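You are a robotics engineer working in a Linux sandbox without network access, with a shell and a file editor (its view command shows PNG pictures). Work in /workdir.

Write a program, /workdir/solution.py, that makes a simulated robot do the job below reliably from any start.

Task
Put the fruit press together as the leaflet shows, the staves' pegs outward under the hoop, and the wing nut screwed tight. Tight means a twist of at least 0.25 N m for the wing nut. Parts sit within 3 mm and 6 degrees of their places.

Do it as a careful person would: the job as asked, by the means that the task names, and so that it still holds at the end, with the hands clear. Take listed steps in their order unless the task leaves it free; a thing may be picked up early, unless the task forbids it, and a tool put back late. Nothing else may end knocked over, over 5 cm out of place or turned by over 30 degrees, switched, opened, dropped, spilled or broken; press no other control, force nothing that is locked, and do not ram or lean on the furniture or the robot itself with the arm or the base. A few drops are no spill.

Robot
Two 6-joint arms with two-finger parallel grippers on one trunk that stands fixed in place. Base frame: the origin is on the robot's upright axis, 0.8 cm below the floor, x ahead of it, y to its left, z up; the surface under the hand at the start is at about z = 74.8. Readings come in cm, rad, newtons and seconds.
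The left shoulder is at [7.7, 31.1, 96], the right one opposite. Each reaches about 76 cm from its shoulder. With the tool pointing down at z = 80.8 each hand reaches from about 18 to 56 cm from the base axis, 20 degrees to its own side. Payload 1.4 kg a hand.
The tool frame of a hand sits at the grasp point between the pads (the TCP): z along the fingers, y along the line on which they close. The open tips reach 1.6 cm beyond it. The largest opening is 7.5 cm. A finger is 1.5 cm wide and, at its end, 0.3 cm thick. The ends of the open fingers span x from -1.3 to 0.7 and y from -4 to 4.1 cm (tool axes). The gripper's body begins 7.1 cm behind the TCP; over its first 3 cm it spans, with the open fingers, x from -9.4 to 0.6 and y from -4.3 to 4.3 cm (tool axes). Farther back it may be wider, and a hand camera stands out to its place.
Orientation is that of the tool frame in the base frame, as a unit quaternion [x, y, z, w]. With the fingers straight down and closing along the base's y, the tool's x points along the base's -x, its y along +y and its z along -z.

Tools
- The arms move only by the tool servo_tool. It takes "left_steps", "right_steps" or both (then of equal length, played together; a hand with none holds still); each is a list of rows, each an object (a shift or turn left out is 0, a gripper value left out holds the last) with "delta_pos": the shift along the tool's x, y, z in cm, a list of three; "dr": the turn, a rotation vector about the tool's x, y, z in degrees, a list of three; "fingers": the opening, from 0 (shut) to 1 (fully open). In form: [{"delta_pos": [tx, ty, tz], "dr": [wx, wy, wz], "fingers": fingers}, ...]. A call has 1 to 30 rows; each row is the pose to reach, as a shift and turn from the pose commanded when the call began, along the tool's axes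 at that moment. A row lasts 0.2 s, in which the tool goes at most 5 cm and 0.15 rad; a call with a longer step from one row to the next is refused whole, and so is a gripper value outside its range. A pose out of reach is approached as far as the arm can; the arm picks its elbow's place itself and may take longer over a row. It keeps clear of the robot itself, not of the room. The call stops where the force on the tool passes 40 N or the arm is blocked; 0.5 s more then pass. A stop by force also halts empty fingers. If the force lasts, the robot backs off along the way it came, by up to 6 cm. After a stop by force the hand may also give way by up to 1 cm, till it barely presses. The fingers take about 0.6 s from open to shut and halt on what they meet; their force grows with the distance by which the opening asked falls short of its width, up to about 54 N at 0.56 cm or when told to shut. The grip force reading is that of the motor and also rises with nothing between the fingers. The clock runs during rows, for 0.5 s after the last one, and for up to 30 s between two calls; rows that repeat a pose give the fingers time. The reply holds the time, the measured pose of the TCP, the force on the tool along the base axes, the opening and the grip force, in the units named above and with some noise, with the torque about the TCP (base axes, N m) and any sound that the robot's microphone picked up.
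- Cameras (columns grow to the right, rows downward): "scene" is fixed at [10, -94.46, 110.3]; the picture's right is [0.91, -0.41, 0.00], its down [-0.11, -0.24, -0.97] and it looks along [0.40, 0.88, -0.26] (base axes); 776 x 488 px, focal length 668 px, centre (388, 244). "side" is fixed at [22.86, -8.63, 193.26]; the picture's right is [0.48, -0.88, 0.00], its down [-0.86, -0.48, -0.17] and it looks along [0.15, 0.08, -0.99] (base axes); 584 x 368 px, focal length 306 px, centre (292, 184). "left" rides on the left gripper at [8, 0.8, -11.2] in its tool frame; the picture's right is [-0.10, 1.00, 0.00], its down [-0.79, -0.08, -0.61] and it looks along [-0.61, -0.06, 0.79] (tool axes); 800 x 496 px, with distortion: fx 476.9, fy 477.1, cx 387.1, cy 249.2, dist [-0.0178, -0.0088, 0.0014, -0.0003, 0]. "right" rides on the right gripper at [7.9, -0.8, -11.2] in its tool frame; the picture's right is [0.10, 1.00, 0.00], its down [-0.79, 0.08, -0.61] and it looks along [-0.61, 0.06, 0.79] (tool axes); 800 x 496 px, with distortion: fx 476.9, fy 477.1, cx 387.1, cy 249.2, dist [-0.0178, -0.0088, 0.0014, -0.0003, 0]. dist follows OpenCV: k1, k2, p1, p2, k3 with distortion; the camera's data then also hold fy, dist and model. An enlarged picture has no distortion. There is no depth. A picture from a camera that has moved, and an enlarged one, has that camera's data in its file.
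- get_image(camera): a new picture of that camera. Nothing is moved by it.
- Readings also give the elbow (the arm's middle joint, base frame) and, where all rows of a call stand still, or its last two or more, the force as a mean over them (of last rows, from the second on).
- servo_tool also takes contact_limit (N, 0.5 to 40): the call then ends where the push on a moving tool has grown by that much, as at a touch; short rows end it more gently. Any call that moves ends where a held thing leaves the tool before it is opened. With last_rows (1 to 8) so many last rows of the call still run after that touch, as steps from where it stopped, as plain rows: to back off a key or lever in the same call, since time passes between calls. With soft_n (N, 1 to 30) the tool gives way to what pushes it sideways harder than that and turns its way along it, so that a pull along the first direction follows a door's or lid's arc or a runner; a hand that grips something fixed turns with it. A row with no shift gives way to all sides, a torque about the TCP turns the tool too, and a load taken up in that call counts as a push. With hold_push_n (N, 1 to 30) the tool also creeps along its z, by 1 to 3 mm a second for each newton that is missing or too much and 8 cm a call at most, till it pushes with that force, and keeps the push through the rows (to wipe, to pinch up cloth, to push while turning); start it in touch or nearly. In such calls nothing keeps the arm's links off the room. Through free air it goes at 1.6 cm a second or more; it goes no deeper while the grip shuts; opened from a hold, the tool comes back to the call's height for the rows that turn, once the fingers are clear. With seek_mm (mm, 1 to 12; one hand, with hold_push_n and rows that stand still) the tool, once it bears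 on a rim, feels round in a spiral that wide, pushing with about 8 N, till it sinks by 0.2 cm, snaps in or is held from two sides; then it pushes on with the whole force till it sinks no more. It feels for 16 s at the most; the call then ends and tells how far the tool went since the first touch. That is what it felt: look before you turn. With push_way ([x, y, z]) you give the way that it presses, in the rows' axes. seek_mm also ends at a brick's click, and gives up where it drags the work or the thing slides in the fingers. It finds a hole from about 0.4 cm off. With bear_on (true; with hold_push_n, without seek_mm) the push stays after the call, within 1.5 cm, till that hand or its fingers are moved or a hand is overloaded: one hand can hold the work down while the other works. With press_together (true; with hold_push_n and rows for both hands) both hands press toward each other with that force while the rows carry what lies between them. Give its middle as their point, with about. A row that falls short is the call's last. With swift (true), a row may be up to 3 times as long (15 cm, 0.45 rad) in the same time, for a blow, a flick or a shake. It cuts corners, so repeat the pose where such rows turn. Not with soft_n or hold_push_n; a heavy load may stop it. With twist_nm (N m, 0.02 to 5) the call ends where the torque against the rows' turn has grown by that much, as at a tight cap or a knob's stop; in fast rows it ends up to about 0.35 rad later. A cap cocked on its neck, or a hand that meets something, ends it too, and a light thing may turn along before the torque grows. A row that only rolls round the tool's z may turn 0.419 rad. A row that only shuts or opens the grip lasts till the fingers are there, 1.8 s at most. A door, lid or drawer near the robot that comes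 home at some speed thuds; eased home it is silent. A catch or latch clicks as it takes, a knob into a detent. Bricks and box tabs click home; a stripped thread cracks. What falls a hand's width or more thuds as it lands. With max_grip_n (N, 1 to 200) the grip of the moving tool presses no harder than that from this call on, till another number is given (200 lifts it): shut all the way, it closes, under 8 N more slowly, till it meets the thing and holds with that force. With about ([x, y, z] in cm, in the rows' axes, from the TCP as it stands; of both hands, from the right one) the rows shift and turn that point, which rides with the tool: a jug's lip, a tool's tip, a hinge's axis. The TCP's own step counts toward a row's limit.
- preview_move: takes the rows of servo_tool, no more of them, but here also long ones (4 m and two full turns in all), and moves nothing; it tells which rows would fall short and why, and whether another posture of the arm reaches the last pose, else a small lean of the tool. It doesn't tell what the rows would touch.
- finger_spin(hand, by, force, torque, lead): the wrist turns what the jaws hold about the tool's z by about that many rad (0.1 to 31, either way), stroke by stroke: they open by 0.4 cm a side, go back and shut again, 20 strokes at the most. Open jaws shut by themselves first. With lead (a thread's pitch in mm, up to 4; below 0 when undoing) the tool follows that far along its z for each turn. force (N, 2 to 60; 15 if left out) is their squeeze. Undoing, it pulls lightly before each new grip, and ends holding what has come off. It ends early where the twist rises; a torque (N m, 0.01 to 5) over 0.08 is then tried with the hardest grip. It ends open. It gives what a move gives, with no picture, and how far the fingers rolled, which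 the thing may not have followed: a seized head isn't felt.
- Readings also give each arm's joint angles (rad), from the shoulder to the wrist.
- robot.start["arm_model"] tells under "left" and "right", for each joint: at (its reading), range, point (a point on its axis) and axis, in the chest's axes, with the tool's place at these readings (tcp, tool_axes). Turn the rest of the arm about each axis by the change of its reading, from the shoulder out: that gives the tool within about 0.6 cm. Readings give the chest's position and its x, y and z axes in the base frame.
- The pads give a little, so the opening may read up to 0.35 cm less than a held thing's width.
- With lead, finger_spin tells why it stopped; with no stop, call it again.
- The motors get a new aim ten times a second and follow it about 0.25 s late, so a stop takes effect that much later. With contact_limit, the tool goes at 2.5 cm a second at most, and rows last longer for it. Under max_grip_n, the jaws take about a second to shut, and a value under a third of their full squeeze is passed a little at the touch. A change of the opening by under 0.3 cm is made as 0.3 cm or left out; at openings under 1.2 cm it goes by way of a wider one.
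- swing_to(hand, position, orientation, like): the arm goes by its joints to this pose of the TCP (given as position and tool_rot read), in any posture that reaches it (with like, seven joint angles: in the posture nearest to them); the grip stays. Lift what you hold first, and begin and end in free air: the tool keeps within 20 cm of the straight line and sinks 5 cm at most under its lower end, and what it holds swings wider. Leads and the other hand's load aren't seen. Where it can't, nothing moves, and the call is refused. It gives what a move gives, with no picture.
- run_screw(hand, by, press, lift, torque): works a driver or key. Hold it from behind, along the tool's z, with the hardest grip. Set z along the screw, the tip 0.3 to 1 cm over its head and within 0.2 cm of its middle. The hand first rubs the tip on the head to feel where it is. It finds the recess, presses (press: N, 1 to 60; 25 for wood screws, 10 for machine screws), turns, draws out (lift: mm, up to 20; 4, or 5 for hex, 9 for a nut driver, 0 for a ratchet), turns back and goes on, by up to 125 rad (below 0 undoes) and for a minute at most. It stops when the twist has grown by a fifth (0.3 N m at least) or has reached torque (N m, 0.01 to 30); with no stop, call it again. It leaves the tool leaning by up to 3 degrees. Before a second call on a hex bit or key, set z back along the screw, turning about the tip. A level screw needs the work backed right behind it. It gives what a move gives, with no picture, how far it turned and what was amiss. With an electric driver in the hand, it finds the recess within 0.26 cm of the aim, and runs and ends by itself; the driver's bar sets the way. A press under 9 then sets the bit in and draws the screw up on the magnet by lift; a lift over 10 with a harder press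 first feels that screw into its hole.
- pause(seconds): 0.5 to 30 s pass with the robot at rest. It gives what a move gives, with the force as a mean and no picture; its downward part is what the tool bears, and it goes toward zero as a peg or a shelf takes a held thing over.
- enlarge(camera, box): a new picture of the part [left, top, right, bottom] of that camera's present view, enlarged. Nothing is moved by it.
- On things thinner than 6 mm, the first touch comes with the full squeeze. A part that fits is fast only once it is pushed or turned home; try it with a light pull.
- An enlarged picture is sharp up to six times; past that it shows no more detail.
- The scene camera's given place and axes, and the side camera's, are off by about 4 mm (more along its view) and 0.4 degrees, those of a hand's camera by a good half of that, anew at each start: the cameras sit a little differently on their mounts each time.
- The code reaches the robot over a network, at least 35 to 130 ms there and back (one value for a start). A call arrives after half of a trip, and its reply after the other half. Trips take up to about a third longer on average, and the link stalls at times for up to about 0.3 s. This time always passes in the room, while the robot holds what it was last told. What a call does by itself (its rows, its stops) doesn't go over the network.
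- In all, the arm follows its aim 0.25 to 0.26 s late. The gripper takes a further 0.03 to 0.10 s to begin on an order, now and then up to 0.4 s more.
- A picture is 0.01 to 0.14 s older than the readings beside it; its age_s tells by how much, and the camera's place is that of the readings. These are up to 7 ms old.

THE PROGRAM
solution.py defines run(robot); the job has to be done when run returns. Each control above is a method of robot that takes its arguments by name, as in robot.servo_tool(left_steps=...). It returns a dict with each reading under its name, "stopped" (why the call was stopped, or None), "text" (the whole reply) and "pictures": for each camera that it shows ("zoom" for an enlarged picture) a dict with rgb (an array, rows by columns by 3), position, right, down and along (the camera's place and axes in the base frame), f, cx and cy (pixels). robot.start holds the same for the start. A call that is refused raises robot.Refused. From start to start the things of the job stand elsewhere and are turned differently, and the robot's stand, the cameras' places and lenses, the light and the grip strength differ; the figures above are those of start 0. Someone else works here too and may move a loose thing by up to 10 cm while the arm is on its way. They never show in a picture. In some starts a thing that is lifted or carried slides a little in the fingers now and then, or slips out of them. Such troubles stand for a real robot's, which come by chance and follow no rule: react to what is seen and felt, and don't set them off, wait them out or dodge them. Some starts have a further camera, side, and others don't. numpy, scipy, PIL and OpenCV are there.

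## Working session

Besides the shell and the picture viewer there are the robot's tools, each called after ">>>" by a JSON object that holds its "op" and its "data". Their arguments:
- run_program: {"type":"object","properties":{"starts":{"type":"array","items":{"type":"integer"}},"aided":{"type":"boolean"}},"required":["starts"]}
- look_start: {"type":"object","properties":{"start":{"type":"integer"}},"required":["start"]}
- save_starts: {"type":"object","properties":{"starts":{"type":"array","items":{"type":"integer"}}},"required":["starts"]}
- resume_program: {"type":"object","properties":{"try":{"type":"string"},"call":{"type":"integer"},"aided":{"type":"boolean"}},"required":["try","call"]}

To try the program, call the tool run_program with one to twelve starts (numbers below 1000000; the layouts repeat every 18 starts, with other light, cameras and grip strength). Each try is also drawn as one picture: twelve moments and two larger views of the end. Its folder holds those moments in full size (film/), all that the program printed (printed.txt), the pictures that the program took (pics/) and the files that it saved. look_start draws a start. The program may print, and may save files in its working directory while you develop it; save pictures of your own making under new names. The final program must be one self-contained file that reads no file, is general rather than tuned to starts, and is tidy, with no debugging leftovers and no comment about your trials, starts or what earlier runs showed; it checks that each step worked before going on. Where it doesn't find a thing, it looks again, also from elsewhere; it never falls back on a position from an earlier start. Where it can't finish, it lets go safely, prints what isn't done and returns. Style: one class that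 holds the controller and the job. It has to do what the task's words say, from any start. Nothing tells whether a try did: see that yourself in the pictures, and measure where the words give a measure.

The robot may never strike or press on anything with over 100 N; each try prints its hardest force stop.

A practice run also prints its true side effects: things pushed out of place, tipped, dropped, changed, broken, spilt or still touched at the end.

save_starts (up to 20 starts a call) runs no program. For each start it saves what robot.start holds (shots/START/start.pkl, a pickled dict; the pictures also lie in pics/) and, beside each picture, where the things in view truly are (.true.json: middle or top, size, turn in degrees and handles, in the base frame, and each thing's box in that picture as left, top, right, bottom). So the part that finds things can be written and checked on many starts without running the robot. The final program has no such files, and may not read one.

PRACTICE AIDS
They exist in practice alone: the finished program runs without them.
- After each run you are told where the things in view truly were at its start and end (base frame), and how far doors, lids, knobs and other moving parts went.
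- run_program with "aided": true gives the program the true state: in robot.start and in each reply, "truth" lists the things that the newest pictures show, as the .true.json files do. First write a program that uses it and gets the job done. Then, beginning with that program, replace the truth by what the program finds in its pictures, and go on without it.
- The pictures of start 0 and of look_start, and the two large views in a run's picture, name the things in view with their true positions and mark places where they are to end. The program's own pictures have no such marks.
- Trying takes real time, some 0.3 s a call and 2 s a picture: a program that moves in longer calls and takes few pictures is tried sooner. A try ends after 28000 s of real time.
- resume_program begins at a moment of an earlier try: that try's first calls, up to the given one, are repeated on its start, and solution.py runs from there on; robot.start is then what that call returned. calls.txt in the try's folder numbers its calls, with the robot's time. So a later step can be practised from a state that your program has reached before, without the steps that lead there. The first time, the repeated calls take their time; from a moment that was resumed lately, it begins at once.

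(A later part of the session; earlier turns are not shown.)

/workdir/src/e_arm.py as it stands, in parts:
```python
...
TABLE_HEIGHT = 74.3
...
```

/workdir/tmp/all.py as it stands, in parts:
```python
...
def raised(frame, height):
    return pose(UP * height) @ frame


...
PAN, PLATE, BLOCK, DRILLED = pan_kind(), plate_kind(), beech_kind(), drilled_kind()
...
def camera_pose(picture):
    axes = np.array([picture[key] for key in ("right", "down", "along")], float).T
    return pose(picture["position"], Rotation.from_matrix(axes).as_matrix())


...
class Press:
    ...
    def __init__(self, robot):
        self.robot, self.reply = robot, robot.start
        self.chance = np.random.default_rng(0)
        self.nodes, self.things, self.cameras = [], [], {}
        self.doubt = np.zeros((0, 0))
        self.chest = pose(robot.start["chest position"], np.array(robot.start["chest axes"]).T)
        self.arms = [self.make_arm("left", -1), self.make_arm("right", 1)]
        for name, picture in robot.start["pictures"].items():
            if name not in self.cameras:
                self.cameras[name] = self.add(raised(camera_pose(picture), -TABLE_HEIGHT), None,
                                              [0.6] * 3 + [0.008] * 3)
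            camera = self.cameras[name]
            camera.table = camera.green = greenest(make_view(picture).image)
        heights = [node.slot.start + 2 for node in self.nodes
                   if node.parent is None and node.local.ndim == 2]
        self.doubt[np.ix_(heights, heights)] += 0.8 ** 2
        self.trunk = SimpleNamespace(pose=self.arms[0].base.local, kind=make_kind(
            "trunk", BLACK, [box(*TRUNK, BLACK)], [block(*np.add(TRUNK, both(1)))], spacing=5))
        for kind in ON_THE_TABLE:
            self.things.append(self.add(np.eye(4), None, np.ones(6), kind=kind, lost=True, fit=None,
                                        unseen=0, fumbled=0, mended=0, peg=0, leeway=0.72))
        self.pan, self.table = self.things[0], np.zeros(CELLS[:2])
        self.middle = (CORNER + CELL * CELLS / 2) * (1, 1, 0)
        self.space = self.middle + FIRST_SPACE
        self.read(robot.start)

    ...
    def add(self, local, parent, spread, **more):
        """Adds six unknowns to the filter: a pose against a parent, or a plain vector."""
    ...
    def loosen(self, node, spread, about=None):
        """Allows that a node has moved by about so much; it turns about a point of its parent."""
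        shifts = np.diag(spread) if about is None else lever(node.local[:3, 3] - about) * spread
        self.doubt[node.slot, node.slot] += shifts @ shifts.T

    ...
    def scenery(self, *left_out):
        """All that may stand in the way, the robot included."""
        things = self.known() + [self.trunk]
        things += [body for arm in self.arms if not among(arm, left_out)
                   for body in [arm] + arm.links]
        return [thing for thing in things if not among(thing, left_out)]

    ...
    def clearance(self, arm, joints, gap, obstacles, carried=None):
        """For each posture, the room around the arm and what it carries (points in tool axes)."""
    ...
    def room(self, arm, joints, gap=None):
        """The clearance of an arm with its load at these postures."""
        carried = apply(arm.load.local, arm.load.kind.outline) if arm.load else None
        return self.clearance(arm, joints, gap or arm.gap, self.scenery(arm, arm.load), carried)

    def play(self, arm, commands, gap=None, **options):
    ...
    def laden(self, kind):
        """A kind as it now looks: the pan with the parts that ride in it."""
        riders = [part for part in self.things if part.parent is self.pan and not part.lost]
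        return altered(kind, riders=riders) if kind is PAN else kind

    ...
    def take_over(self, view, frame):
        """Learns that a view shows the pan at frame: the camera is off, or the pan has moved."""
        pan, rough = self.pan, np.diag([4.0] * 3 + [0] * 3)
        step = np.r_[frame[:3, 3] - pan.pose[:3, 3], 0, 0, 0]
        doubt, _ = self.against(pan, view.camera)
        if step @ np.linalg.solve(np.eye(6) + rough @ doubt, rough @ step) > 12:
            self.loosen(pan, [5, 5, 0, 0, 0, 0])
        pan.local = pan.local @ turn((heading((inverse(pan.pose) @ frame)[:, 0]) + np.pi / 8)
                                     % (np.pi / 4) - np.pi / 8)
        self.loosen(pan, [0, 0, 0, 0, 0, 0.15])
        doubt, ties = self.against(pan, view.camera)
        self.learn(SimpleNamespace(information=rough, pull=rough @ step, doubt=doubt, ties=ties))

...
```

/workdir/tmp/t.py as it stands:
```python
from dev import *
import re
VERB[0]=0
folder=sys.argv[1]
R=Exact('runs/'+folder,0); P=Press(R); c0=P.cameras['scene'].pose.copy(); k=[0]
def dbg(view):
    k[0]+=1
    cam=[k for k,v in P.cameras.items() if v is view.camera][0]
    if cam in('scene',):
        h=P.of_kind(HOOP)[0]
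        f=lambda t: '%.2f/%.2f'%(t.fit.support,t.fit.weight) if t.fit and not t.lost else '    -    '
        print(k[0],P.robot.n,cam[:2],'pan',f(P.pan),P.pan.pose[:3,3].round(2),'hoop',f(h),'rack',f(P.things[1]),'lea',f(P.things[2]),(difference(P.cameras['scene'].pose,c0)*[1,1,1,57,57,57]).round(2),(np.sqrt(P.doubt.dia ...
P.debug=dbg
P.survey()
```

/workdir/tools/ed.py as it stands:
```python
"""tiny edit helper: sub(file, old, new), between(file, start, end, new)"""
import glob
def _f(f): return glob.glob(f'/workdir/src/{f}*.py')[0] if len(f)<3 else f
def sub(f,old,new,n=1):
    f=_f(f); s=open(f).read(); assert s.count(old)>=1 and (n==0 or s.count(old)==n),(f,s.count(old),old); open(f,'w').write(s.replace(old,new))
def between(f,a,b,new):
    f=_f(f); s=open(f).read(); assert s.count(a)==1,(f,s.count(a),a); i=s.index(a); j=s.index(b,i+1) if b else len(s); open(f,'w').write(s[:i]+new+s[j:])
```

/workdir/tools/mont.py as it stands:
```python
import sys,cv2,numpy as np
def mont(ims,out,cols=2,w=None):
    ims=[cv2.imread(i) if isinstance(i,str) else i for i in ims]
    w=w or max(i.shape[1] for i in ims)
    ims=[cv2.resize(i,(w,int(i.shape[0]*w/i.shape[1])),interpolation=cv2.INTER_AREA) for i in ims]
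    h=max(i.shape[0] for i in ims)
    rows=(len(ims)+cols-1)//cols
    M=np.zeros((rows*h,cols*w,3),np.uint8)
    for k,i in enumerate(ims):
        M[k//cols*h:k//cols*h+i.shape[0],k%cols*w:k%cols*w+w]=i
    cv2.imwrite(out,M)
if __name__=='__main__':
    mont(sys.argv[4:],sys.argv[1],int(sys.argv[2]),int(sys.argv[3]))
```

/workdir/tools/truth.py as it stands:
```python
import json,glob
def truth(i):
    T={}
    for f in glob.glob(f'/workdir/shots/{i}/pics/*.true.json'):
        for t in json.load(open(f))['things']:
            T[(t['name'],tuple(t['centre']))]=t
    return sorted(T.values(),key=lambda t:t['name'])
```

```bash
cd /workdir; cat tools/dev.py; cat virt_all; sed -n 1,60p tools/vs.py
```

```text
import sys,os,pickle,json,time,glob
sys.path.insert(0,'/workdir/tools')
exec(compile(''.join(open(f).read() for f in sorted(glob.glob('/workdir/src/*.py'))),'/workdir/tmp/all.py','exec'))
open('/workdir/tmp/all.py','w').write(''.join(open(f).read() for f in sorted(glob.glob('/workdir/src/*.py'))))
from mont import mont
from truth import truth
np.set_printoptions(precision=3,suppress=True,linewidth=200)
exec(open('/workdir/tools/devfun.py').read())
def records(path):
    R=[]
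    with open(path+'/rec.pkl','rb') as f:
        while True:
            try: R.append(pickle.load(f))
            except EOFError: return R
def decoded(r): return {**r,'pictures':{c:{**p,'rgb':cv2.imdecode(p['rgb'],1)} for c,p in r['pictures'].items()}}
class Loose:
    """replays a record picture by picture"""
    Refused=KeyError
    def __init__(s,path): s.R=records(path); s.start=decoded(s.R[0][2]); s.n=0
    def __getattr__(s,name):
        def f(**k):
            j=next(i for i in range(s.n+1,len(s.R)) if s.R[i][0] in('get_image','enlarge'))
            if name in('get_image','enlarge'):
                j=next(i for i in range(j,len(s.R)) if s.R[i][1].get('camera')==k['camera']); s.R.insert(s.n+1,s.R.pop(j)) if s.R[j-1][0]=='enlarge' else None
                s.n=next(i for i in range(s.n+1,len(s.R)) if s.R[i][0] in('get_image','enlarge')); return decoded(s.R[s.n][2])
            return next(s.R[i][2] for i in range(j,-1,-1) if 'left_position' in s.R[i][2])
        return f
Press.debug=lambda s,v:None; Press.trace=lambda s,*a:None; Press.keep=lambda s,*a:None
Press.note=lambda s,*a,level=1:print(*a) if level<=VERB[0] else None
VERB=[1]
def surveyed(path):
    P=Press(Loose(path)); out=[]
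    def keep(n,v): out.append(v); raise StopIteration
    P.keep=keep; P.route=lambda arm,goal:goal[None]
    try: P.survey()
    except StopIteration: pass
    return P,out[0]
def refit(P,views,kind,make,par,rounds=6,sig=.3):
    """fits shape parameters; make(**par) gives a shape"""
    names=list(par); p0=dict(par)
    for it in range(rounds):
        s=kind.shape=make(**par); D=[]
        for n in names:
            e=make(**{**par,n:par[n]+1e-4}).ends; D.append((e[s.edge,0]+s.along[:,None]*(e[s.edge,1]-e[s.edge,0])-s.points)/1e-4)
        D=np.array(D); H=np.eye(len(names))/sig**2; g=np.array([p0[n]-par[n] for n in names])/sig**2; sup=[]
        for v,others,things in views:
            d=render(v,others,blank(v))
            for t in things:
                e=visible_edges(v,d,t)
                if len(e.points)<30: continue
                W=np.diag([.1]*3+[.004]*3)**2; f=fit_edges(v,t.pose,e,W); sup.append(f.support)
                blur=max(1.2,6*(1-1.3*it/rounds))*v.f/apart(v.pose,t.pose)[0]/13
                pl,wo=find_steps(v,e,project(v,apply(t.pose,e.points))[0],int(3*blur)+2); b=wo*np.exp(-.5*((pl-(f.slopes@f.step)[:,None]*(it>rounds/2))/blur)**2)
                m=pl[np.arange(len(b)),b.argmax(1)]; w=b.max(1)/(b.max(1)+.25)/blur**2/3
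                J=np.c_[f.slopes,np.einsum('pnj,nj->np',D[:,e.index],f.slopes[:,:3]@t.pose[:3,:3])]
                A=J.T*w@J; c=J.T*w@m; K=A[6:,:6]@inverse(A[:6,:6]+inverse(W)); H+=A[6:,6:]-K@A[:6,6:]; g+=c[6:]-K@c[:6]
        for n,x in zip(names,np.linalg.solve(H,g)): par[n]+=float(x)
        print(np.mean(sup).round(2),end=' ')
    print(kind.name,{n:round(x,2) for n,x in par.items()})
def traces(path):
    R=[]
    with open(path+'/trace.pkl','rb') as f:
        while True:
            try: R.append(pickle.load(f))
            except EOFError: return R
def start_of(path): return pickle.load(open(path+'/rec.pkl','rb'))[2]
_KINDS=[PAN,PLATE,BLOCK,DRILLED,STAVE,HOOP,DISC,NUT,RACK,LEAFLET]
class _Up(pickle.Unpickler):
    def persistent_load(s,n): return next(k for k in _KINDS if k.name==n)
def state(folder,n):
    P=Press.__new__(Press); d,P.extra=_Up(open(f'/workdir/runs/{folder}/st/{n}.pkl','rb')).load(); vars(P).update(d); return P
def plan_map(P,sites=(),out='tmp/a.jpg',k=3):
    im=np.where(P.table>0,230,90).astype(np.uint8)
    im=cv2.cvtColor(cv2.resize(im,None,fx=k,fy=k,interpolation=0),cv2.COLOR_GRAY2BGR)
    def dot(p,c,r=0): q=((p-CORNER)/CELL*k).astype(int); cv2.circle(im,(int(q[1]),int(q[0])),r,c,-1)
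    for t in P.things:
        if not t.lost:
            for p in apply(t.pose,t.kind.shape.points): dot(p,(0,0,255))
    for s in sites: dot(s[-1][:3,3],(0,160,0),2)
    for a in P.arms: dot(P.foot(a)+(5,0,0),(255,0,0),5)
    im=im[::-1,::-1]
    if out: cv2.imwrite(out,im)
    return im
class _Pk(pickle.Pickler):
    def persistent_id(s,o): return next((k.name for k in _KINDS if k is o),None) if type(o) is SimpleNamespace else None
def cached(folder):
    f=f'/workdir/tmp/sv_{folder}.pkl'
    if not os.path.exists(f):
        P,views=surveyed('/workdir/runs/'+folder)
        for v in views: del v.drawing
        _Pk(open(f,'wb')).dump(({k:v for k,v in vars(P).items() if k not in('robot','keep','route')},views))
    P=Press.__new__(Press); d,views=_Up(open(f,'rb')).load(); vars(P).update(d); P.prepare(views); return P,views
def end_truth(folder):
    import re
    L=int(folder.split('start')[1]); T=[dict(t) for t in truth(L%18)]
    if L==49: [t for t in T if t['name']=='press pan'][0]['centre']=np.add([t for t in T if t['name']=='press pan'][0]['centre'],(-2.5,-5.4,0))
    return T
def true_things(P,L):
    T=truth(L%18); z=[t for t in T if t['name']=='press pan'][0]; G=P.pan.pose@inverse(true_pose(z))
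    return [SimpleNamespace(kind=KIND[t['name']],pose=G@true_pose(t)) for t in T]
def found(folder):
    P=Press.__new__(Press); d,views=_Up(open(f'/workdir/tmp/fd_{folder}.pkl','rb')).load(); vars(P).update(d); P.prepare(views); return P,views
def crops(P,views,point,things,out='tmp/a.jpg',r=14,cols=6,w=260):
    ims=[]
    for k,v in enumerate(views):
        px,d=project(v,np.array(point,float))
        if d<3 or not inside(v,px,-30): continue
        im=overlay(P,v,1,things); h=int(r*v.f/d); im=cv2.getRectSubPix(im,(2*h,2*h),tuple(map(float,np.clip(px,0,v.size-1))))
        im=cv2.resize(im,(w,w),interpolation=cv2.INTER_CUBIC); cv2.putText(im,str(k),(5,20),0,.7,(255,255,255),2); ims.append(im)
    while len(ims)%cols: ims.append(np.zeros((w,w,3),np.uint8))
    cv2.imwrite(out,np.vstack([np.hstack(ims[i:i+cols]) for i in range(0,len(ims),cols)]))
class Exact:
    """replays a record call by call from a checkpoint"""
    Refused=KeyError
    def __init__(s,path,n): s.R=records(path); s.start=decoded(s.R[0][2]); s.n=n
    def __getattr__(s,name):
        def f(**k):
            s.n+=1; assert s.R[s.n][0]==name,(s.n,name,s.R[s.n][0]); return decoded(s.R[s.n][2])
        return f
def replay(folder,n):
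    P=state(folder,n); P.robot=Exact('runs/'+folder,n); return P
#!/bin/bash
F=($(ls /workdir/tmp/fd_*.pkl | sed 's/.*fd_//; s/.pkl//')); n=$((${#F[@]}/2))
./py exp/t_virt.py ${F[@]:0:$n} > tmp/o1.txt 2>&1 & ./py exp/t_virt.py ${F[@]:$n} > tmp/o2.txt 2>&1; wait; cat tmp/o1.txt tmp/o2.txt | cut -c1-420
import re
for l in open('/workdir/tmp/o1.txt').read().splitlines()+open('/workdir/tmp/o2.txt').read().splitlines():
    print(' '.join(w for w in l.split() if not re.fullmatch(r'[LR][a-z]{2}-?\d+(/[\d.]+)?',w))[:260])
```

```bash
cd /workdir; grep -n "SHIFT\b.*=\|DROP.*=\|KNOCK.*=\|LEAN.*=\|SLIDE.*=\|PLAY.*=" src/*.py | head; sed -n '/^SHIFT/,+12p' src/e_arm.py; grep -n -B6 "^SHIFT" src/e_arm.py
```

```text
src/e_arm.py:205:PLAY = np.array([1, 1.5, 2, 3, 3, 3]) * 1e-3
src/e_arm.py:210:SHIFT = np.array([0.3, 0.3, 0.03, 0.005, 0.005, 0.05])
src/e_arm.py:211:SLIDE = np.array([0.2, 0.02, 0.2, 0.003, 0.05, 0.003])
src/e_arm.py:212:DROP = np.array([0.15, 0.15, 0.2, 0.03, 0.03, 0.03])
src/e_arm.py:213:LEAN = np.array([0, 0, 0, 0.025, 0.025, 0])
src/e_arm.py:214:KNOCK = np.array([0.3, 0.3, 0.2, 0.05, 0.05, 0.2])
src/j_hands.py:149:            self.watch(arm, thing, SLIDE / 2, helpers=True)
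src/j_hands.py:318:            self.watch(arm, part, SLIDE / 2, helpers=True)
src/j_hands.py:348:            self.watch(arm, thing, SLIDE / 2, helpers=True)
src/k_job.py:109:                hoop.lost = not self.watch(arm, hoop, DROP, helpers=True)
SHIFT = np.array([0.3, 0.3, 0.03, 0.005, 0.005, 0.05])
SLIDE = np.array([0.2, 0.02, 0.2, 0.003, 0.05, 0.003])
DROP = np.array([0.15, 0.15, 0.2, 0.03, 0.03, 0.03])
LEAN = np.array([0, 0, 0, 0.025, 0.025, 0])
KNOCK = np.array([0.3, 0.3, 0.2, 0.05, 0.05, 0.2])


def seats_for(kind, frames, depth, entry=(0, 0, 0), drop=0.55, berth=0.0):
    """Places in the pan.

    A part comes from entry's side, keeps a berth (along its x) from the seat's rim, sinks by depth
    and may end by a drop.
    """
204-STIFFNESS = np.array([80, 80, 80, 10, 10, 10])
205-PLAY = np.array([1, 1.5, 2, 3, 3, 3]) * 1e-3
206-FOUND, SURE = 0.5, 0.62
207-HOVER = 4.5
208-FIRST_SPACE = np.array([(-99, -60, 10), (45, 60, 199)])
209-CARRY_COST = 4
210:SHIFT = np.array([0.3, 0.3, 0.03, 0.005, 0.005, 0.05])
```

```bash
cd /workdir; sed -n 196,210p src/e_arm.py; cat > tmp/e.py <<'EOF'
from ed import *
sub('e',"KNOCK = np.array([0.3, 0.3, 0.2, 0.05, 0.05, 0.2])\n","KNOCK = np.array([0.3, 0.3, 0.2, 0.05, 0.05, 0.2])\nMOUNT = np.array([0.6, 0.6, 0.6, 0.008, 0.008, 0.008])\n")
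sub('f',"""                self.cameras[name] = self.add(raised(camera_pose(picture), -TABLE_HEIGHT), None,
                                              [0.6] * 3 + [0.008] * 3)
""","""                place = raised(camera_pose(picture), -TABLE_HEIGHT)
                self.cameras[name] = self.add(place, None, MOUNT)
""")
sub('h',"""            self.loosen(pan, [5, 5, 0, 0, 0, 0])
""","""            self.loosen(pan, [5, 5, 0, 0, 0, 0])
        if view.camera.parent is None:
            self.loosen(view.camera, MOUNT)
""")
sub('g',"""        return self.clearance(arm, joints, gap or arm.gap, self.scenery(arm, arm.load), carried)
""","""        obstacles = self.scenery(arm, arm.load)
        if self.pan.lost:
            obstacles += [self.pan, *self.laden(PAN).riders]
        return self.clearance(arm, joints, gap or arm.gap, obstacles, carried)
""")
EOF
./py tmp/e.py; (timeout 500 ./py tmp/t.py 066_start287 > tmp/o1.txt 2>&1 &  timeout 500 ./py tmp/t.py 066_start286 > tmp/o2.txt 2>&1; wait); cut -c1-170 tmp/o1.txt; cut -c1-170 tmp/o2.txt
```

```text
        speeds = np.minimum(np.minimum(ramp / 1.5, (ramp[::-1] - 0.5) / 3), 1)
    return part_way(chain, commands, np.r_[np.cumsum(speeds) / sum(speeds), np.ones(rest)])


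# ---------------------------------------------------------------- the job

TABLE_HEIGHT = 74.3
FRICTION = np.array([0.009, 0.023, 0.015, 0.020, 0.009, 0.014])
STIFFNESS = np.array([80, 80, 80, 10, 10, 10])
PLAY = np.array([1, 1.5, 2, 3, 3, 3]) * 1e-3
FOUND, SURE = 0.5, 0.62
HOVER = 4.5
FIRST_SPACE = np.array([(-99, -60, 10), (45, 60, 199)])
CARRY_COST = 4
SHIFT = np.array([0.3, 0.3, 0.03, 0.005, 0.005, 0.05])
1 0 sc pan     -     [0. 0. 0.] hoop     -     rack     -     lea     -     [0. 0. 0. 0. 0. 0.] [0.6  0.6  1.   0.46 0.46 0.46]
2 0 sc pan 0.57/0.41 [52.3  22.02 -0.  ] hoop     -     rack     -     lea     -     [ 0.02  0.03  1.15 -0.05  0.33 -0.02] [0.82 0.82 0.67 0.26 0.3  0.56]
3 5 sc pan 0.60/0.44 [51.97 20.67 -0.  ] hoop     -     rack     -     lea     -     [ 0.05  0.14  2.71 -0.74  0.5  -0.04] [0.82 0.82 0.29 0.1  0.1  0.52]
4 5 sc pan 0.70/0.45 [50.92 16.71 -0.  ] hoop     -     rack     -     lea     -     [ 0.06  0.21  0.66 -0.56  0.03 -0.05] [1.02 1.01 0.31 0.11 0.11 0.68]
Traceback (most recent call last):
  File "/workdir/tmp/t.py", line 14, in <module>
    P.survey()
    ~~~~~~~~^^
  File "/workdir/tmp/all.py", line 1756, in survey
    for view in self.circle_round(arm, apply(pan.pose, UP * 4), 5):
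                ~~~~~~~~~~~~~~~~~^^^^^^^^^^^^^^^^^^^^^^^^^^^^^^^^^
  File "/workdir/tmp/all.py", line 1698, in circle_round
    yield self.look(arm, point, earlier)
          ~~~~~~~~~^^^^^^^^^^^^^^^^^^^^^
  File "/workdir/tmp/all.py", line 1539, in look
    self.go_to_best(arm, joints, costs, gap=None if arm.load else FULL_GAP)
    ~~~~~~~~~~~~~~~^^^^^^^^^^^^^^^^^^^^^^^^^^^^^^^^^^^^^^^^^^^^^^^^^^^^^^^^
  File "/workdir/tmp/all.py", line 1518, in go_to_best
    return len(joints) and any(self.travel(arm, goal, **options)
                           ~~~^^^^^^^^^^^^^^^^^^^^^^^^^^^^^^^^^^
  File "/workdir/tmp/all.py", line 1518, in <genexpr>
    return len(joints) and any(self.travel(arm, goal, **options)
                               ~~~~~~~~~~~^^^^^^^^^^^^^^^^^^^^^^
  File "/workdir/tmp/all.py", line 1469, in travel
    self.get_in_step(arm)
    ~~~~~~~~~~~~~~~~^^^^^
  File "/workdir/tmp/all.py", line 1424, in get_in_step
    self.read(self.robot.swing_to(
              ~~~~~~~~~~~~~~~~~~~^
  File "/workdir/tools/dev.py", line 118, in f
    s.n+=1; assert s.R[s.n][0]==name,(s.n,name,s.R[s.n][0]); return decoded(s.R[s.n][2])
                   ^^^^^^^^^^^^^^^^^
AssertionError: (7, 'swing_to', 'servo_tool')
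1 0 sc pan     -     [0. 0. 0.] hoop     -     rack     -     lea     -     [0. 0. 0. 0. 0. 0.] [0.6  0.6  1.   0.46 0.46 0.46]
2 0 sc pan 0.61/0.50 [52.93 -2.2  -0.  ] hoop     -     rack     -     lea     -     [ 0.01  0.05  1.45 -0.3   0.08 -0.01] [0.82 0.82 0.53 0.21 0.24 0.58]
3 4 sc pan 0.67/0.44 [51.52 -3.92 -0.  ] hoop     -     rack     -     lea     -     [ 0.12  0.19  0.81 -0.29  0.16  0.25] [0.82 0.82 0.23 0.09 0.09 0.48]
8 8 sc pan 0.74/0.45 [51.76 -5.33  0.  ] hoop     -     rack     -     lea     -     [ 0.65 -0.6   0.33 -0.21  0.07  0.27] [0.67 0.58 0.2  0.07 0.07 0.31]
11 12 sc pan 0.74/0.45 [51.68 -5.49  0.  ] hoop     -     rack     -     lea     -     [ 0.72 -0.63  0.21 -0.18  0.06  0.31] [0.63 0.54 0.18 0.07 0.07 0.27]
14 16 sc pan 0.75/0.45 [51.55 -5.66  0.  ] hoop     -     rack     -     lea     -     [ 0.77 -0.74  0.11 -0.16  0.04  0.37] [0.61 0.46 0.17 0.07 0.07 0.25]
17 21 sc pan 0.76/0.45 [51.5  -5.82  0.  ] hoop     -     rack     -     lea     -     [ 0.83 -0.85  0.05 -0.15  0.03  0.41] [0.6  0.44 0.17 0.07 0.07 0.24]
20 26 sc pan 0.76/0.45 [51.46 -5.82  0.  ] hoop     -     rack     -     lea     -     [ 0.83 -0.8   0.02 -0.14  0.02  0.42] [0.59 0.43 0.16 0.07 0.06 0.23]
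24 30 sc pan 0.75/0.45 [51.36 -5.7   0.  ] hoop     -     rack     -     lea     -     [ 0.75 -0.65 -0.   -0.14  0.02  0.42] [0.56 0.39 0.16 0.06 0.06 0.22]
27 34 sc pan 0.75/0.43 [51.4  -5.63  0.  ] hoop     -     rack     -     lea     -     [ 0.87 -0.56 -0.03 -0.13  0.02  0.45] [0.55 0.38 0.15 0.06 0.06 0.21]
31 38 sc pan 0.76/0.44 [51.32 -5.63  0.  ] hoop     -     rack     -     lea     -     [ 0.81 -0.54 -0.06 -0.13  0.02  0.45] [0.55 0.38 0.15 0.06 0.06 0.21]
34 42 sc pan 0.75/0.44 [51.14 -5.71  0.  ] hoop     -     rack     -     lea     -     [ 0.79 -0.65 -0.08 -0.12  0.02  0.52] [0.54 0.35 0.15 0.06 0.06 0.2 ]
Traceback (most recent call last):
  File "/workdir/tmp/t.py", line 14, in <module>
    P.survey()
    ~~~~~~~~^^
  File "/workdir/tmp/all.py", line 1765, in survey
    views += self.observed(self.sweep(arm, views))
             ~~~~~~~~~~~~~^^^^^^^^^^^^^^^^^^^^^^^^
  File "/workdir/tmp/all.py", line 1727, in observed
    for view in views:
                ^^^^^
  File "/workdir/tmp/all.py", line 1716, in sweep
    earlier = [self.look(arm, spot + self.chance.uniform(-2, 2, 3), [arm.joints])]
               ~~~~~~~~~^^^^^^^^^^^^^^^^^^^^^^^^^^^^^^^^^^^^^^^^^^^^^^^^^^^^^^^^^
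  File "/workdir/tmp/all.py", line 1539, in look
    self.go_to_best(arm, joints, costs, gap=None if arm.load else FULL_GAP)
    ~~~~~~~~~~~~~~~^^^^^^^^^^^^^^^^^^^^^^^^^^^^^^^^^^^^^^^^^^^^^^^^^^^^^^^^
  File "/workdir/tmp/all.py", line 1518, in go_to_best
    return len(joints) and any(self.travel(arm, goal, **options)
                           ~~~^^^^^^^^^^^^^^^^^^^^^^^^^^^^^^^^^^
  File "/workdir/tmp/all.py", line 1518, in <genexpr>
    return len(joints) and any(self.travel(arm, goal, **options)
                               ~~~~~~~~~~~^^^^^^^^^^^^^^^^^^^^^^
  File "/workdir/tmp/all.py", line 1469, in travel
    self.get_in_step(arm)
    ~~~~~~~~~~~~~~~~^^^^^
  File "/workdir/tmp/all.py", line 1424, in get_in_step
    self.read(self.robot.swing_to(
              ~~~~~~~~~~~~~~~~~~~^
  File "/workdir/tools/dev.py", line 118, in f
    s.n+=1; assert s.R[s.n][0]==name,(s.n,name,s.R[s.n][0]); return decoded(s.R[s.n][2])
                   ^^^^^^^^^^^^^^^^^
AssertionError: (66, 'swing_to', 'get_image')
```

```bash
cd /workdir; ./res; ./build; cp -r src old/src_c14a; rm -f runs/065_*/rec.pkl; df -h . | tail -1
```

```text
2723 lines
2723 lines
/dev/vda        252G   17G   65G  21% /
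```

>>> {"op": "run_program", "data": {"starts": [287,302,303,304,305,306,307,308]}}

```text
start 287: the program ran to its end; ended at 1592 s after 944 calls; force stops 0; side effects: none; picture: runs/067_start287/film.png
truly, at the start (base frame, cm): press pan middle [49.0, 15.9, 81.9], turned -85.0 degrees; oak stave middle [30.9, 55.5, 79.4], turned -123.0 degrees; oak stave middle [38.8, 59.1, 79.4], turned -147.0 degrees; oak stave middle [29.3, 35.2, 79.4], turned 137.0 degrees; oak stave middle [26.8, 41.7, 79.4], turned -39.0 degrees; oak stave middle [50.5, 36.0, 79.4], turned 158.0 degrees; oak stave middle [48.0, 53.0, 79.4], turned -77.0 degrees; oak stave middle [49.9, 45.6, 79.4], turned -45.0 degrees; oak stave middle [30.4, 16.2, 79.4], turned 3.0 degrees; steel hoop middle [63.8, 47.3, 75.2], turned 113.0 degrees; half plate middle [50.7, -15.9, 76.3], turned 81.0 degrees; beech block middle [44.0, -0.3, 76.4], turned -175.0 degrees; half plate middle [40.6, -19.4, 76.3], turned 95.0 degrees; beech block middle [55.5, 0.6, 76.4], turned -107.0 degrees; drilled block middle [66.7, -9.3, 76.2], turned 99.0 degrees; iron disc middle [74.5, -30.8, 75.0], turned -167.0 degrees
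truly, at the end (base frame, cm): press pan middle [39.1, 16.4, 81.9], turned -66.0 degrees; oak stave middle [34.5, 14.3, 82.4], turned -65.0 degrees; oak stave middle [37.7, 22.6, 82.4], turned -156.0 degrees; oak stave middle [42.6, 22.8, 82.4], turned 159.0 degrees; oak stave middle [38.1, 11.0, 82.4], turned -21.0 degrees; oak stave middle [46.0, 19.5, 82.4], turned 114.0 degrees; oak stave middle [34.4, 19.1, 82.4], turned -110.0 degrees; oak stave middle [42.8, 11.4, 82.5], turned 24.0 degrees; oak stave middle [46.2, 14.7, 82.4], turned 70.0 degrees; steel hoop middle [40.2, 16.9, 85.4], turned -65.0 degrees; half plate middle [38.0, 16.0, 79.2], turned 114.0 degrees; beech block middle [41.2, 15.2, 80.8], turned -66.0 degrees; half plate middle [42.6, 17.9, 79.2], turned -65.0 degrees; beech block middle [39.5, 18.6, 80.8], turned -66.0 degrees; drilled block middle [40.3, 16.9, 84.6], turned 115.0 degrees; iron disc middle [40.3, 17.0, 87.0], turned -58.0 degrees
[123|83|114]   peg -1.47 0.2 -1.67
[509|314|195] nudge drilled block [ 1.8 -0.6  0.   0.  -0.  -1. ] [ 0.48  1.08  1.57 -0.59  1.73 -0.99]
[544|323|196] LOOK FOR drilled block [ 69. -10.   1.] 0
[554|331|205] tow drilled block 8.0 [('r', [70.0, -9.0], 53, 5.254784890148294), ('r', [60.0, -13.0], 53, 5.25
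[588|342|206] LOOK FOR drilled block [ 60. -13.   1.] 0
[1000|618|310] nudge hoop [-5.6  1.6  0.  -0.   0.  -1.3] [-0.11  1.23  0.89  0.56  1.49 -1.62]
[1036|627|311] LOOK FOR hoop [58. 49.  0.] 0
[1088|662|332] nudge disc [-9.   0.1  0.  -0.  -0.   0. ] [-0.01  1.35  0.74  0.4   1.78  1.79]
[1125|673|333] LOOK FOR disc [ 66. -31.   0.] 0
[1587|942|412] nut [  -0.01    0.01   14.7     0.04    0.83 -170.98] True
The press is put together and tight.
[1591|944|412] END real 2262 cpu 212

start 302: the program ran to its end; ended at 1442 s after 913 calls; force stops 0; side effects: none; picture: runs/067_start302/film.png
truly, at the start (base frame, cm): press pan middle [42.1, 5.0, 81.4], turned 100.0 degrees; oak stave middle [33.5, 49.0, 78.9], turned 178.0 degrees; oak stave middle [40.3, 19.3, 78.9], turned 51.0 degrees; oak stave middle [39.3, 50.9, 78.9], turned 63.0 degrees; oak stave middle [24.7, 18.8, 78.9], turned -25.0 degrees; oak stave middle [23.0, 39.0, 78.9], turned -89.0 degrees; oak stave middle [35.6, 35.9, 79.3], turned -83.0 degrees; oak stave middle [58.1, 7.2, 78.9], turned -8.0 degrees; oak stave middle [27.4, 48.6, 78.9], turned -166.0 degrees; steel hoop middle [50.2, 37.2, 74.7], turned 95.0 degrees; half plate middle [34.0, -19.1, 75.7], turned 95.0 degrees; beech block middle [59.2, -24.4, 75.9], turned -12.0 degrees; half plate middle [48.7, -28.7, 75.7], turned -31.0 degrees; beech block middle [55.8, -38.2, 75.9], turned -113.0 degrees; drilled block middle [45.1, -41.4, 75.7], turned 29.0 degrees; iron disc middle [59.6, -12.1, 74.5], turned -99.0 degrees
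truly, at the end (base frame, cm): press pan middle [35.8, 1.3, 81.4], turned 101.0 degrees; oak stave middle [40.8, 2.3, 81.9], turned 101.0 degrees; oak stave middle [31.1, -4.2, 81.9], turned -34.0 degrees; oak stave middle [35.9, -5.1, 81.9], turned 12.0 degrees; oak stave middle [39.8, -2.4, 81.9], turned 57.0 degrees; oak stave middle [33.3, 7.2, 81.9], turned -168.0 degrees; oak stave middle [28.4, -0.2, 81.9], turned -79.0 degrees; oak stave middle [29.4, 4.6, 81.9], turned -124.0 degrees; oak stave middle [38.1, 6.3, 81.9], turned 147.0 degrees; steel hoop middle [34.6, 1.0, 84.9], turned 101.0 degrees; half plate middle [32.1, 0.6, 78.7], turned 102.0 degrees; beech block middle [35.0, -0.7, 80.3], turned 102.0 degrees; half plate middle [37.0, 1.5, 78.7], turned -79.0 degrees; beech block middle [34.2, 3.0, 80.3], turned -78.0 degrees; drilled block middle [34.6, 1.1, 84.1], turned 102.0 degrees; iron disc middle [34.6, 1.2, 86.5], turned -40.0 degrees
[339|188|171] LOOK FOR beech block [ 56. -38.   1.] 1
[444|262|203] SLIPPED beech block [ 59.  -24.5   6.6]
[444|262|203] LOOK FOR beech block [ 59. -24.   2.] 0
[992|662|360] SLIPPED disc [ 60.6 -11.8   6.3]
[992|662|360] LOOK FOR disc [ 61. -12.   2.] 0
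[1021|677|370] MISSED disc
[1437|912|440] nut [ -0.    -0.02  14.71  -0.41   0.23 -49.13] True
The press is put together and tight.
[1441|913|440] END real 2244 cpu 202

start 303: the program ran to its end; ended at 1772 s after 1083 calls; force stops 0; side effects: none; picture: runs/067_start303/film.png
truly, at the start (base frame, cm): press pan middle [54.5, -0.3, 80.8], turned -159.0 degrees; oak stave middle [27.0, 43.3, 78.3], turned 80.0 degrees; oak stave middle [30.2, 17.0, 78.3], turned 173.0 degrees; oak stave middle [32.8, 4.4, 78.3], turned -17.0 degrees; oak stave middle [33.6, -7.7, 78.3], turned -79.0 degrees; oak stave middle [46.5, 50.4, 78.3], turned 164.0 degrees; oak stave middle [34.6, 46.3, 78.3], turned -143.0 degrees; oak stave middle [48.8, 44.6, 78.3], turned -168.0 degrees; oak stave middle [34.7, 11.3, 78.3], turned 8.0 degrees; steel hoop middle [59.9, 27.8, 74.1], turned -72.0 degrees; half plate middle [45.8, -21.1, 75.1], turned 131.0 degrees; beech block middle [34.1, -18.0, 75.3], turned 24.0 degrees; half plate middle [34.1, -36.7, 75.1], turned -103.0 degrees; beech block middle [43.4, -33.2, 75.3], turned 138.0 degrees; drilled block middle [65.0, -40.7, 75.1], turned -162.0 degrees; iron disc middle [65.2, -29.6, 73.9], turned -17.0 degrees
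truly, at the end (base frame, cm): press pan middle [38.7, -2.0, 80.8], turned -139.0 degrees; oak stave middle [39.0, -9.2, 81.3], turned -5.0 degrees; oak stave middle [35.4, 1.8, 81.3], turned -139.0 degrees; oak stave middle [34.8, -7.0, 81.3], turned -49.0 degrees; oak stave middle [40.0, 3.3, 81.3], turned 175.0 degrees; oak stave middle [33.2, -2.5, 81.3], turned -94.0 degrees; oak stave middle [43.6, -7.8, 81.3], turned 41.0 degrees; oak stave middle [44.4, 1.2, 81.3], turned 130.0 degrees; oak stave middle [45.8, -3.5, 81.3], turned 86.0 degrees; steel hoop middle [39.6, -2.9, 84.2], turned -140.0 degrees; half plate middle [37.9, -1.0, 78.1], turned 41.0 degrees; beech block middle [41.0, -1.7, 79.7], turned -140.0 degrees; half plate middle [41.2, -4.8, 78.1], turned -139.0 degrees; beech block middle [38.0, -4.2, 79.7], turned -140.0 degrees; drilled block middle [39.5, -3.0, 83.5], turned -140.0 degrees; iron disc middle [39.6, -2.9, 85.9], turned 19.0 degrees
[151|92|130]   peg -1.35 0.88 -2.23
[328|159|148] SLIPPED half plate [ 34.  -36.9  24.1]
[328|159|148] LOOK FOR half plate [ 34. -37.   7.] 0
[444|237|186] SLIPPED beech block [ 43.8 -22.7  20. ]
[444|237|186] LOOK FOR beech block [ 44. -23.   6.] 0
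[474|253|196] SLIPPED beech block [ 34.1 -18.4   6.4]
[474|253|196] LOOK FOR beech block [ 34. -18.   2.] 0
[584|329|231] SLIPPED beech block [ 56.9 -10.5   7.9]
[584|329|231] LOOK FOR beech block [ 57. -10.   2.] 0
[632|357|245] LOOK FOR beech block [41. -2.  2.] 3
[963|574|329] STOPPED None ['right hand out of reach, approached as far as the arm can: row 7 (row 7: the arm 
[1764|1080|485] nut [   0.01    0.04   14.72    0.03   -0.4  -169.35] True
The press is put together and tight.
[1771|1083|485] END real 2459 cpu 242

start 304: the program ran to its end; ended at 1429 s after 856 calls; force stops 0; side effects: none; picture: runs/067_start304/film.png
truly, at the start (base frame, cm): press pan middle [50.6, -6.2, 81.1], turned -85.0 degrees; oak stave middle [33.3, 40.4, 78.6], turned -80.0 degrees; oak stave middle [31.7, 13.9, 78.6], turned 15.0 degrees; oak stave middle [29.9, 22.4, 78.6], turned 115.0 degrees; oak stave middle [34.3, -0.3, 78.6], turned -137.0 degrees; oak stave middle [40.8, 32.4, 79.0], turned -85.0 degrees; oak stave middle [58.5, 8.6, 78.6], turned 106.0 degrees; oak stave middle [44.7, 6.9, 78.6], turned 0.0 degrees; oak stave middle [32.0, 5.8, 78.6], turned -35.0 degrees; steel hoop middle [65.9, 25.5, 74.4], turned 90.0 degrees; half plate middle [37.1, -25.8, 75.4], turned 174.0 degrees; beech block middle [48.1, -22.2, 75.6], turned -152.0 degrees; half plate middle [44.9, -48.8, 75.4], turned 133.0 degrees; beech block middle [63.8, -33.4, 75.6], turned -178.0 degrees; drilled block middle [44.5, -35.1, 75.4], turned -9.0 degrees; iron disc middle [56.7, -21.6, 74.2], turned 13.0 degrees
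truly, at the end (base frame, cm): press pan middle [37.9, -8.2, 81.1], turned -89.0 degrees; oak stave middle [34.6, -3.8, 81.6], turned -134.0 degrees; oak stave middle [43.6, -12.6, 81.6], turned 45.0 degrees; oak stave middle [39.1, -1.8, 81.6], turned -179.0 degrees; oak stave middle [43.6, -3.7, 81.6], turned 136.0 degrees; oak stave middle [32.9, -8.3, 81.6], turned -89.0 degrees; oak stave middle [39.2, -14.5, 81.6], turned 1.0 degrees; oak stave middle [34.8, -12.7, 81.6], turned -44.0 degrees; oak stave middle [45.5, -8.2, 81.6], turned 90.0 degrees; steel hoop middle [39.1, -8.1, 84.6], turned -89.0 degrees; half plate middle [41.7, -8.1, 78.4], turned -89.0 degrees; beech block middle [39.2, -6.3, 80.0], turned 92.0 degrees; half plate middle [36.7, -8.3, 78.4], turned 90.0 degrees; beech block middle [39.3, -10.1, 80.0], turned -90.0 degrees; drilled block middle [39.1, -8.2, 83.8], turned 91.0 degrees; iron disc middle [39.1, -8.2, 86.2], turned -158.0 degrees
[140|91|125]   peg -2.64 0.0 -2.64
[410|233|177] LOOK FOR beech block [ 63. -33.   1.] 1
[914|572|311] nudge hoop [-4.5  3.6  0.  -0.  -0.  -1.3] [0.25 1.2  0.91 0.42 1.78 0.35]
[922|575|312] nudge hoop [-4.5  3.6  0.  -0.   0.  -1.3] [ 0.35  1.25  0.89  0.5   1.78 -1.63]
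[959|585|313] LOOK FOR hoop [62. 30.  0.] 0
[1424|854|403] nut [ 0.02  0.   14.68  0.24  0.59 95.6 ] True
The press is put together and tight.
[1429|856|403] END real 2174 cpu 210

start 305: the program ran to its end; ended at 1585 s after 929 calls; force stops 0; side effects: none; picture: runs/067_start305/film.png
truly, at the start (base frame, cm): press pan middle [49.0, 15.9, 82.2], turned -85.0 degrees; oak stave middle [30.9, 55.5, 79.7], turned -123.0 degrees; oak stave middle [38.8, 59.1, 79.7], turned -147.0 degrees; oak stave middle [29.3, 35.2, 79.7], turned 137.0 degrees; oak stave middle [26.8, 41.7, 79.7], turned -39.0 degrees; oak stave middle [50.5, 36.0, 79.7], turned 158.0 degrees; oak stave middle [48.0, 53.0, 79.7], turned -77.0 degrees; oak stave middle [49.9, 45.6, 79.7], turned -45.0 degrees; oak stave middle [30.4, 16.2, 79.7], turned 3.0 degrees; steel hoop middle [63.8, 47.3, 75.5], turned 113.0 degrees; half plate middle [50.7, -15.9, 76.5], turned 81.0 degrees; beech block middle [44.0, -0.3, 76.7], turned -175.0 degrees; half plate middle [40.6, -19.4, 76.5], turned 95.0 degrees; beech block middle [55.5, 0.6, 76.7], turned -107.0 degrees; drilled block middle [66.7, -9.3, 76.5], turned 99.0 degrees; iron disc middle [74.5, -30.8, 75.3], turned -167.0 degrees
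truly, at the end (base frame, cm): press pan middle [39.3, 16.4, 82.2], turned -66.0 degrees; oak stave middle [34.8, 14.4, 82.7], turned -66.0 degrees; oak stave middle [37.9, 22.7, 82.7], turned -156.0 degrees; oak stave middle [42.8, 22.7, 82.7], turned 159.0 degrees; oak stave middle [38.2, 11.1, 82.7], turned -21.0 degrees; oak stave middle [46.2, 19.4, 82.7], turned 113.0 degrees; oak stave middle [34.6, 19.2, 82.7], turned -112.0 degrees; oak stave middle [43.0, 11.1, 82.7], turned 25.0 degrees; oak stave middle [46.3, 14.6, 82.7], turned 69.0 degrees; steel hoop middle [40.3, 17.0, 85.6], turned -65.0 degrees; half plate middle [42.8, 17.9, 79.5], turned -66.0 degrees; beech block middle [41.2, 15.1, 81.1], turned -67.0 degrees; half plate middle [38.2, 15.9, 79.5], turned 114.0 degrees; beech block middle [39.7, 18.6, 81.1], turned -66.0 degrees; drilled block middle [40.4, 16.8, 84.9], turned -67.0 degrees; iron disc middle [40.6, 16.9, 87.3], turned -74.0 degrees
[509|316|208] nudge drilled block [ 1.8 -0.6  0.   0.  -0.  -1. ] [ 0.48  1.08  1.57 -0.58  1.73 -0.99]
[540|324|209] LOOK FOR drilled block [ 69. -10.   1.] 0
[550|332|218] tow drilled block 7.6 [('r', [70.0, -10.0], 52, 5.159748206603076), ('r', [60.0, -13.0], 52, 5.1
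[583|343|219] LOOK FOR drilled block [ 60. -13.   1.] 0
[998|622|326] nudge hoop [-5.6  1.6  0.   0.  -0.  -1.3] [-0.11  1.23  0.88  0.57  1.49 -1.62]
[1035|631|327] LOOK FOR hoop [59. 49.  0.] 0
[1116|680|354] nudge disc [-9.   0.1  0.   0.   0.   0. ] [-0.08  1.41  0.6   0.46  1.55  1.5 ]
[1157|692|355] LOOK FOR disc [ 66. -31.   0.] 0
[1581|927|430] nut [ 0.01  0.01 14.68  0.26  0.04  6.73] True
The press is put together and tight.
[1585|929|430] END real 2284 cpu 213

start 306: the program ran to its end; ended at 1553 s after 911 calls; force stops 0; side effects: none; picture: runs/067_start306/film.png
truly, at the start (base frame, cm): press pan middle [45.4, -2.7, 81.7], turned 3.0 degrees; oak stave middle [47.9, 25.9, 79.2], turned -79.0 degrees; oak stave middle [32.5, 25.3, 79.2], turned -13.0 degrees; oak stave middle [67.3, 15.9, 79.2], turned 139.0 degrees; oak stave middle [56.7, 14.4, 79.2], turned 73.0 degrees; oak stave middle [31.4, 13.0, 79.2], turned -87.0 degrees; oak stave middle [43.1, 31.0, 79.6], turned -87.0 degrees; oak stave middle [34.9, 47.2, 79.2], turned -78.0 degrees; oak stave middle [44.2, 46.2, 79.2], turned -19.0 degrees; steel hoop middle [71.3, 30.6, 75.0], turned -83.0 degrees; half plate middle [38.7, -21.2, 76.0], turned 130.0 degrees; beech block middle [77.1, -32.5, 76.2], turned 91.0 degrees; half plate middle [34.0, -38.0, 76.0], turned 112.0 degrees; beech block middle [46.3, -34.9, 76.2], turned 174.0 degrees; drilled block middle [51.2, -22.6, 76.0], turned 41.0 degrees; iron disc middle [64.3, -45.9, 74.8], turned 90.0 degrees
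truly, at the end (base frame, cm): press pan middle [41.1, -12.0, 81.7], turned -13.0 degrees; oak stave middle [44.7, -16.0, 82.2], turned 32.0 degrees; oak stave middle [47.5, -12.1, 82.2], turned 78.0 degrees; oak stave middle [38.0, -5.4, 82.2], turned -148.0 degrees; oak stave middle [35.2, -9.3, 82.2], turned -103.0 degrees; oak stave middle [42.8, -4.6, 82.2], turned 167.0 degrees; oak stave middle [36.1, -14.1, 82.2], turned -58.0 degrees; oak stave middle [46.7, -7.4, 82.2], turned 122.0 degrees; oak stave middle [40.0, -16.9, 82.2], turned -13.0 degrees; steel hoop middle [41.3, -10.8, 85.1], turned -12.0 degrees; half plate middle [40.8, -13.2, 79.0], turned 168.0 degrees; beech block middle [39.6, -10.3, 80.6], turned 167.0 degrees; half plate middle [42.0, -8.2, 79.0], turned -12.0 degrees; beech block middle [43.2, -11.1, 80.6], turned 167.0 degrees; drilled block middle [41.5, -10.7, 84.4], turned -12.0 degrees; iron disc middle [41.4, -10.6, 86.8], turned 114.0 degrees
[1010|623|316] nudge hoop [-4.3 -3.9  0.  -0.  -0.   1.3] [-0.19  1.24  0.91  0.37  1.64  1.63]
[1052|633|317] LOOK FOR hoop [67. 27.  0.] 0
[1547|909|413] nut [   0.      0.     14.7    -0.25    1.08 -173.92] True
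The press is put together and tight.
[1552|911|413] END real 2291 cpu 206

start 307: the program ran to its end; ended at 1708 s after 1023 calls; force stops 0; side effects: none; picture: runs/067_start307/film.png
truly, at the start (base frame, cm): press pan middle [52.9, -8.0, 80.9], turned -95.0 degrees; oak stave middle [44.1, 41.5, 78.4], turned -118.0 degrees; oak stave middle [35.9, 8.7, 78.4], turned 140.0 degrees; oak stave middle [51.2, 26.6, 78.4], turned -92.0 degrees; oak stave middle [36.6, -13.3, 78.4], turned 0.0 degrees; oak stave middle [52.4, 14.7, 78.4], turned -47.0 degrees; oak stave middle [41.2, 33.1, 78.4], turned -14.0 degrees; oak stave middle [49.1, 35.8, 78.4], turned 125.0 degrees; oak stave middle [37.8, -0.4, 78.4], turned -115.0 degrees; steel hoop middle [69.6, 18.5, 74.2], turned 71.0 degrees; half plate middle [42.2, -46.0, 75.2], turned -81.0 degrees; beech block middle [63.2, -60.7, 75.4], turned 25.0 degrees; half plate middle [56.5, -45.9, 75.2], turned -83.0 degrees; beech block middle [47.5, -36.1, 75.4], turned -115.0 degrees; drilled block middle [69.2, -46.7, 75.2], turned -82.0 degrees; iron disc middle [48.7, -27.0, 74.0], turned 97.0 degrees
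truly, at the end (base frame, cm): press pan middle [43.5, -11.8, 80.9], turned -125.0 degrees; oak stave middle [43.6, -6.4, 81.4], turned -170.0 degrees; oak stave middle [50.7, -11.4, 81.4], turned 100.0 degrees; oak stave middle [40.9, -17.7, 81.4], turned -35.0 degrees; oak stave middle [49.8, -16.1, 81.4], turned 55.0 degrees; oak stave middle [38.4, -13.6, 81.4], turned -81.0 degrees; oak stave middle [45.7, -18.7, 81.4], turned 10.0 degrees; oak stave middle [39.5, -8.9, 81.4], turned -125.0 degrees; oak stave middle [48.2, -7.5, 81.5], turned 146.0 degrees; steel hoop middle [44.5, -12.6, 84.4], turned 55.0 degrees; half plate middle [46.8, -14.1, 78.2], turned -125.0 degrees; beech block middle [43.6, -14.1, 79.8], turned 55.0 degrees; half plate middle [42.6, -11.1, 78.2], turned 55.0 degrees; beech block middle [45.7, -11.0, 79.8], turned -125.0 degrees; drilled block middle [44.7, -12.5, 83.6], turned 55.0 degrees; iron disc middle [44.7, -12.5, 86.0], turned 146.0 degrees
[497|308|207] nudge drilled block [ 1.2  0.6  0.  -0.  -0.   0.7] [-0.48  1.22  1.29 -0.43  1.12  0.8 ]
[527|316|208] LOOK FOR drilled block [ 70. -46.   1.] 0
[1101|668|330] nudge hoop [-3.1  4.9  0.   0.   0.  -1.3] [ 0.36  1.22  0.98  0.34  1.49 -1.65]
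[1141|678|331] LOOK FOR hoop [66. 23.  0.] 0
[1700|1020|439] nut [  0.01   0.01  14.7   -0.17   0.32 159.52] True
The press is put together and tight.
[1708|1023|439] END real 2456 cpu 211

start 308: the program ran to its end; ended at 1518 s after 939 calls; force stops 0; side effects: none; picture: runs/067_start308/film.png
truly, at the start (base frame, cm): press pan middle [44.9, -10.8, 82.0], turned -92.0 degrees; oak stave middle [47.5, 6.6, 79.5], turned -147.0 degrees; oak stave middle [26.2, 30.8, 79.5], turned -123.0 degrees; oak stave middle [33.6, 38.2, 79.5], turned 146.0 degrees; oak stave middle [29.9, -9.2, 79.5], turned 25.0 degrees; oak stave middle [28.0, 20.0, 79.5], turned 51.0 degrees; oak stave middle [46.6, 36.9, 79.5], turned -79.0 degrees; oak stave middle [29.7, 2.3, 79.5], turned -152.0 degrees; oak stave middle [58.0, 9.1, 79.5], turned 26.0 degrees; steel hoop middle [57.5, 24.3, 75.3], turned -86.0 degrees; half plate middle [29.9, -40.8, 76.3], turned -22.0 degrees; beech block middle [52.7, -46.6, 76.5], turned 84.0 degrees; half plate middle [30.2, -55.2, 76.3], turned 106.0 degrees; beech block middle [59.7, -18.3, 76.5], turned -23.0 degrees; drilled block middle [41.2, -54.6, 76.3], turned -34.0 degrees; iron disc middle [43.4, -30.4, 75.1], turned 128.0 degrees
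truly, at the end (base frame, cm): press pan middle [39.3, -9.5, 82.0], turned -94.0 degrees; oak stave middle [41.1, -3.2, 82.5], turned 176.0 degrees; oak stave middle [44.7, -14.3, 82.5], turned 41.0 degrees; oak stave middle [36.5, -4.8, 82.5], turned -139.0 degrees; oak stave middle [46.9, -10.0, 82.5], turned 86.0 degrees; oak stave middle [40.1, -15.8, 82.5], turned -4.0 degrees; oak stave middle [35.9, -13.7, 82.5], turned -48.0 degrees; oak stave middle [45.4, -5.5, 82.5], turned 131.0 degrees; oak stave middle [34.4, -9.1, 82.5], turned -94.0 degrees; steel hoop middle [40.7, -9.5, 85.5], turned -95.0 degrees; half plate middle [43.2, -9.7, 79.3], turned -95.0 degrees; beech block middle [40.7, -7.7, 80.9], turned 86.0 degrees; half plate middle [38.1, -9.3, 79.3], turned 86.0 degrees; beech block middle [40.6, -11.7, 80.9], turned -94.0 degrees; drilled block middle [40.5, -9.7, 84.7], turned 87.0 degrees; iron disc middle [40.6, -9.7, 87.1], turned -141.0 degrees
[284|152|145] LOOK FOR half plate [ 30. -55.   0.] 1
[665|423|253] STOPPED None ['right hand out of reach, approached as far as the arm can: row 14 (row 14: the ar
[668|425|253] STOPPED None ['right hand out of reach, approached as far as the arm can: row 1 (row 1: the arm 
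[975|611|310] SLIPPED hoop [57.  24.2  5.9]
[975|611|310] LOOK FOR hoop [57. 24.  2.] 0
[1514|937|418] nut [ -0.    -0.01  14.68  -0.34  -0.02 -19.94] True
The press is put together and tight.
[1518|939|418] END real 2236 cpu 215
```

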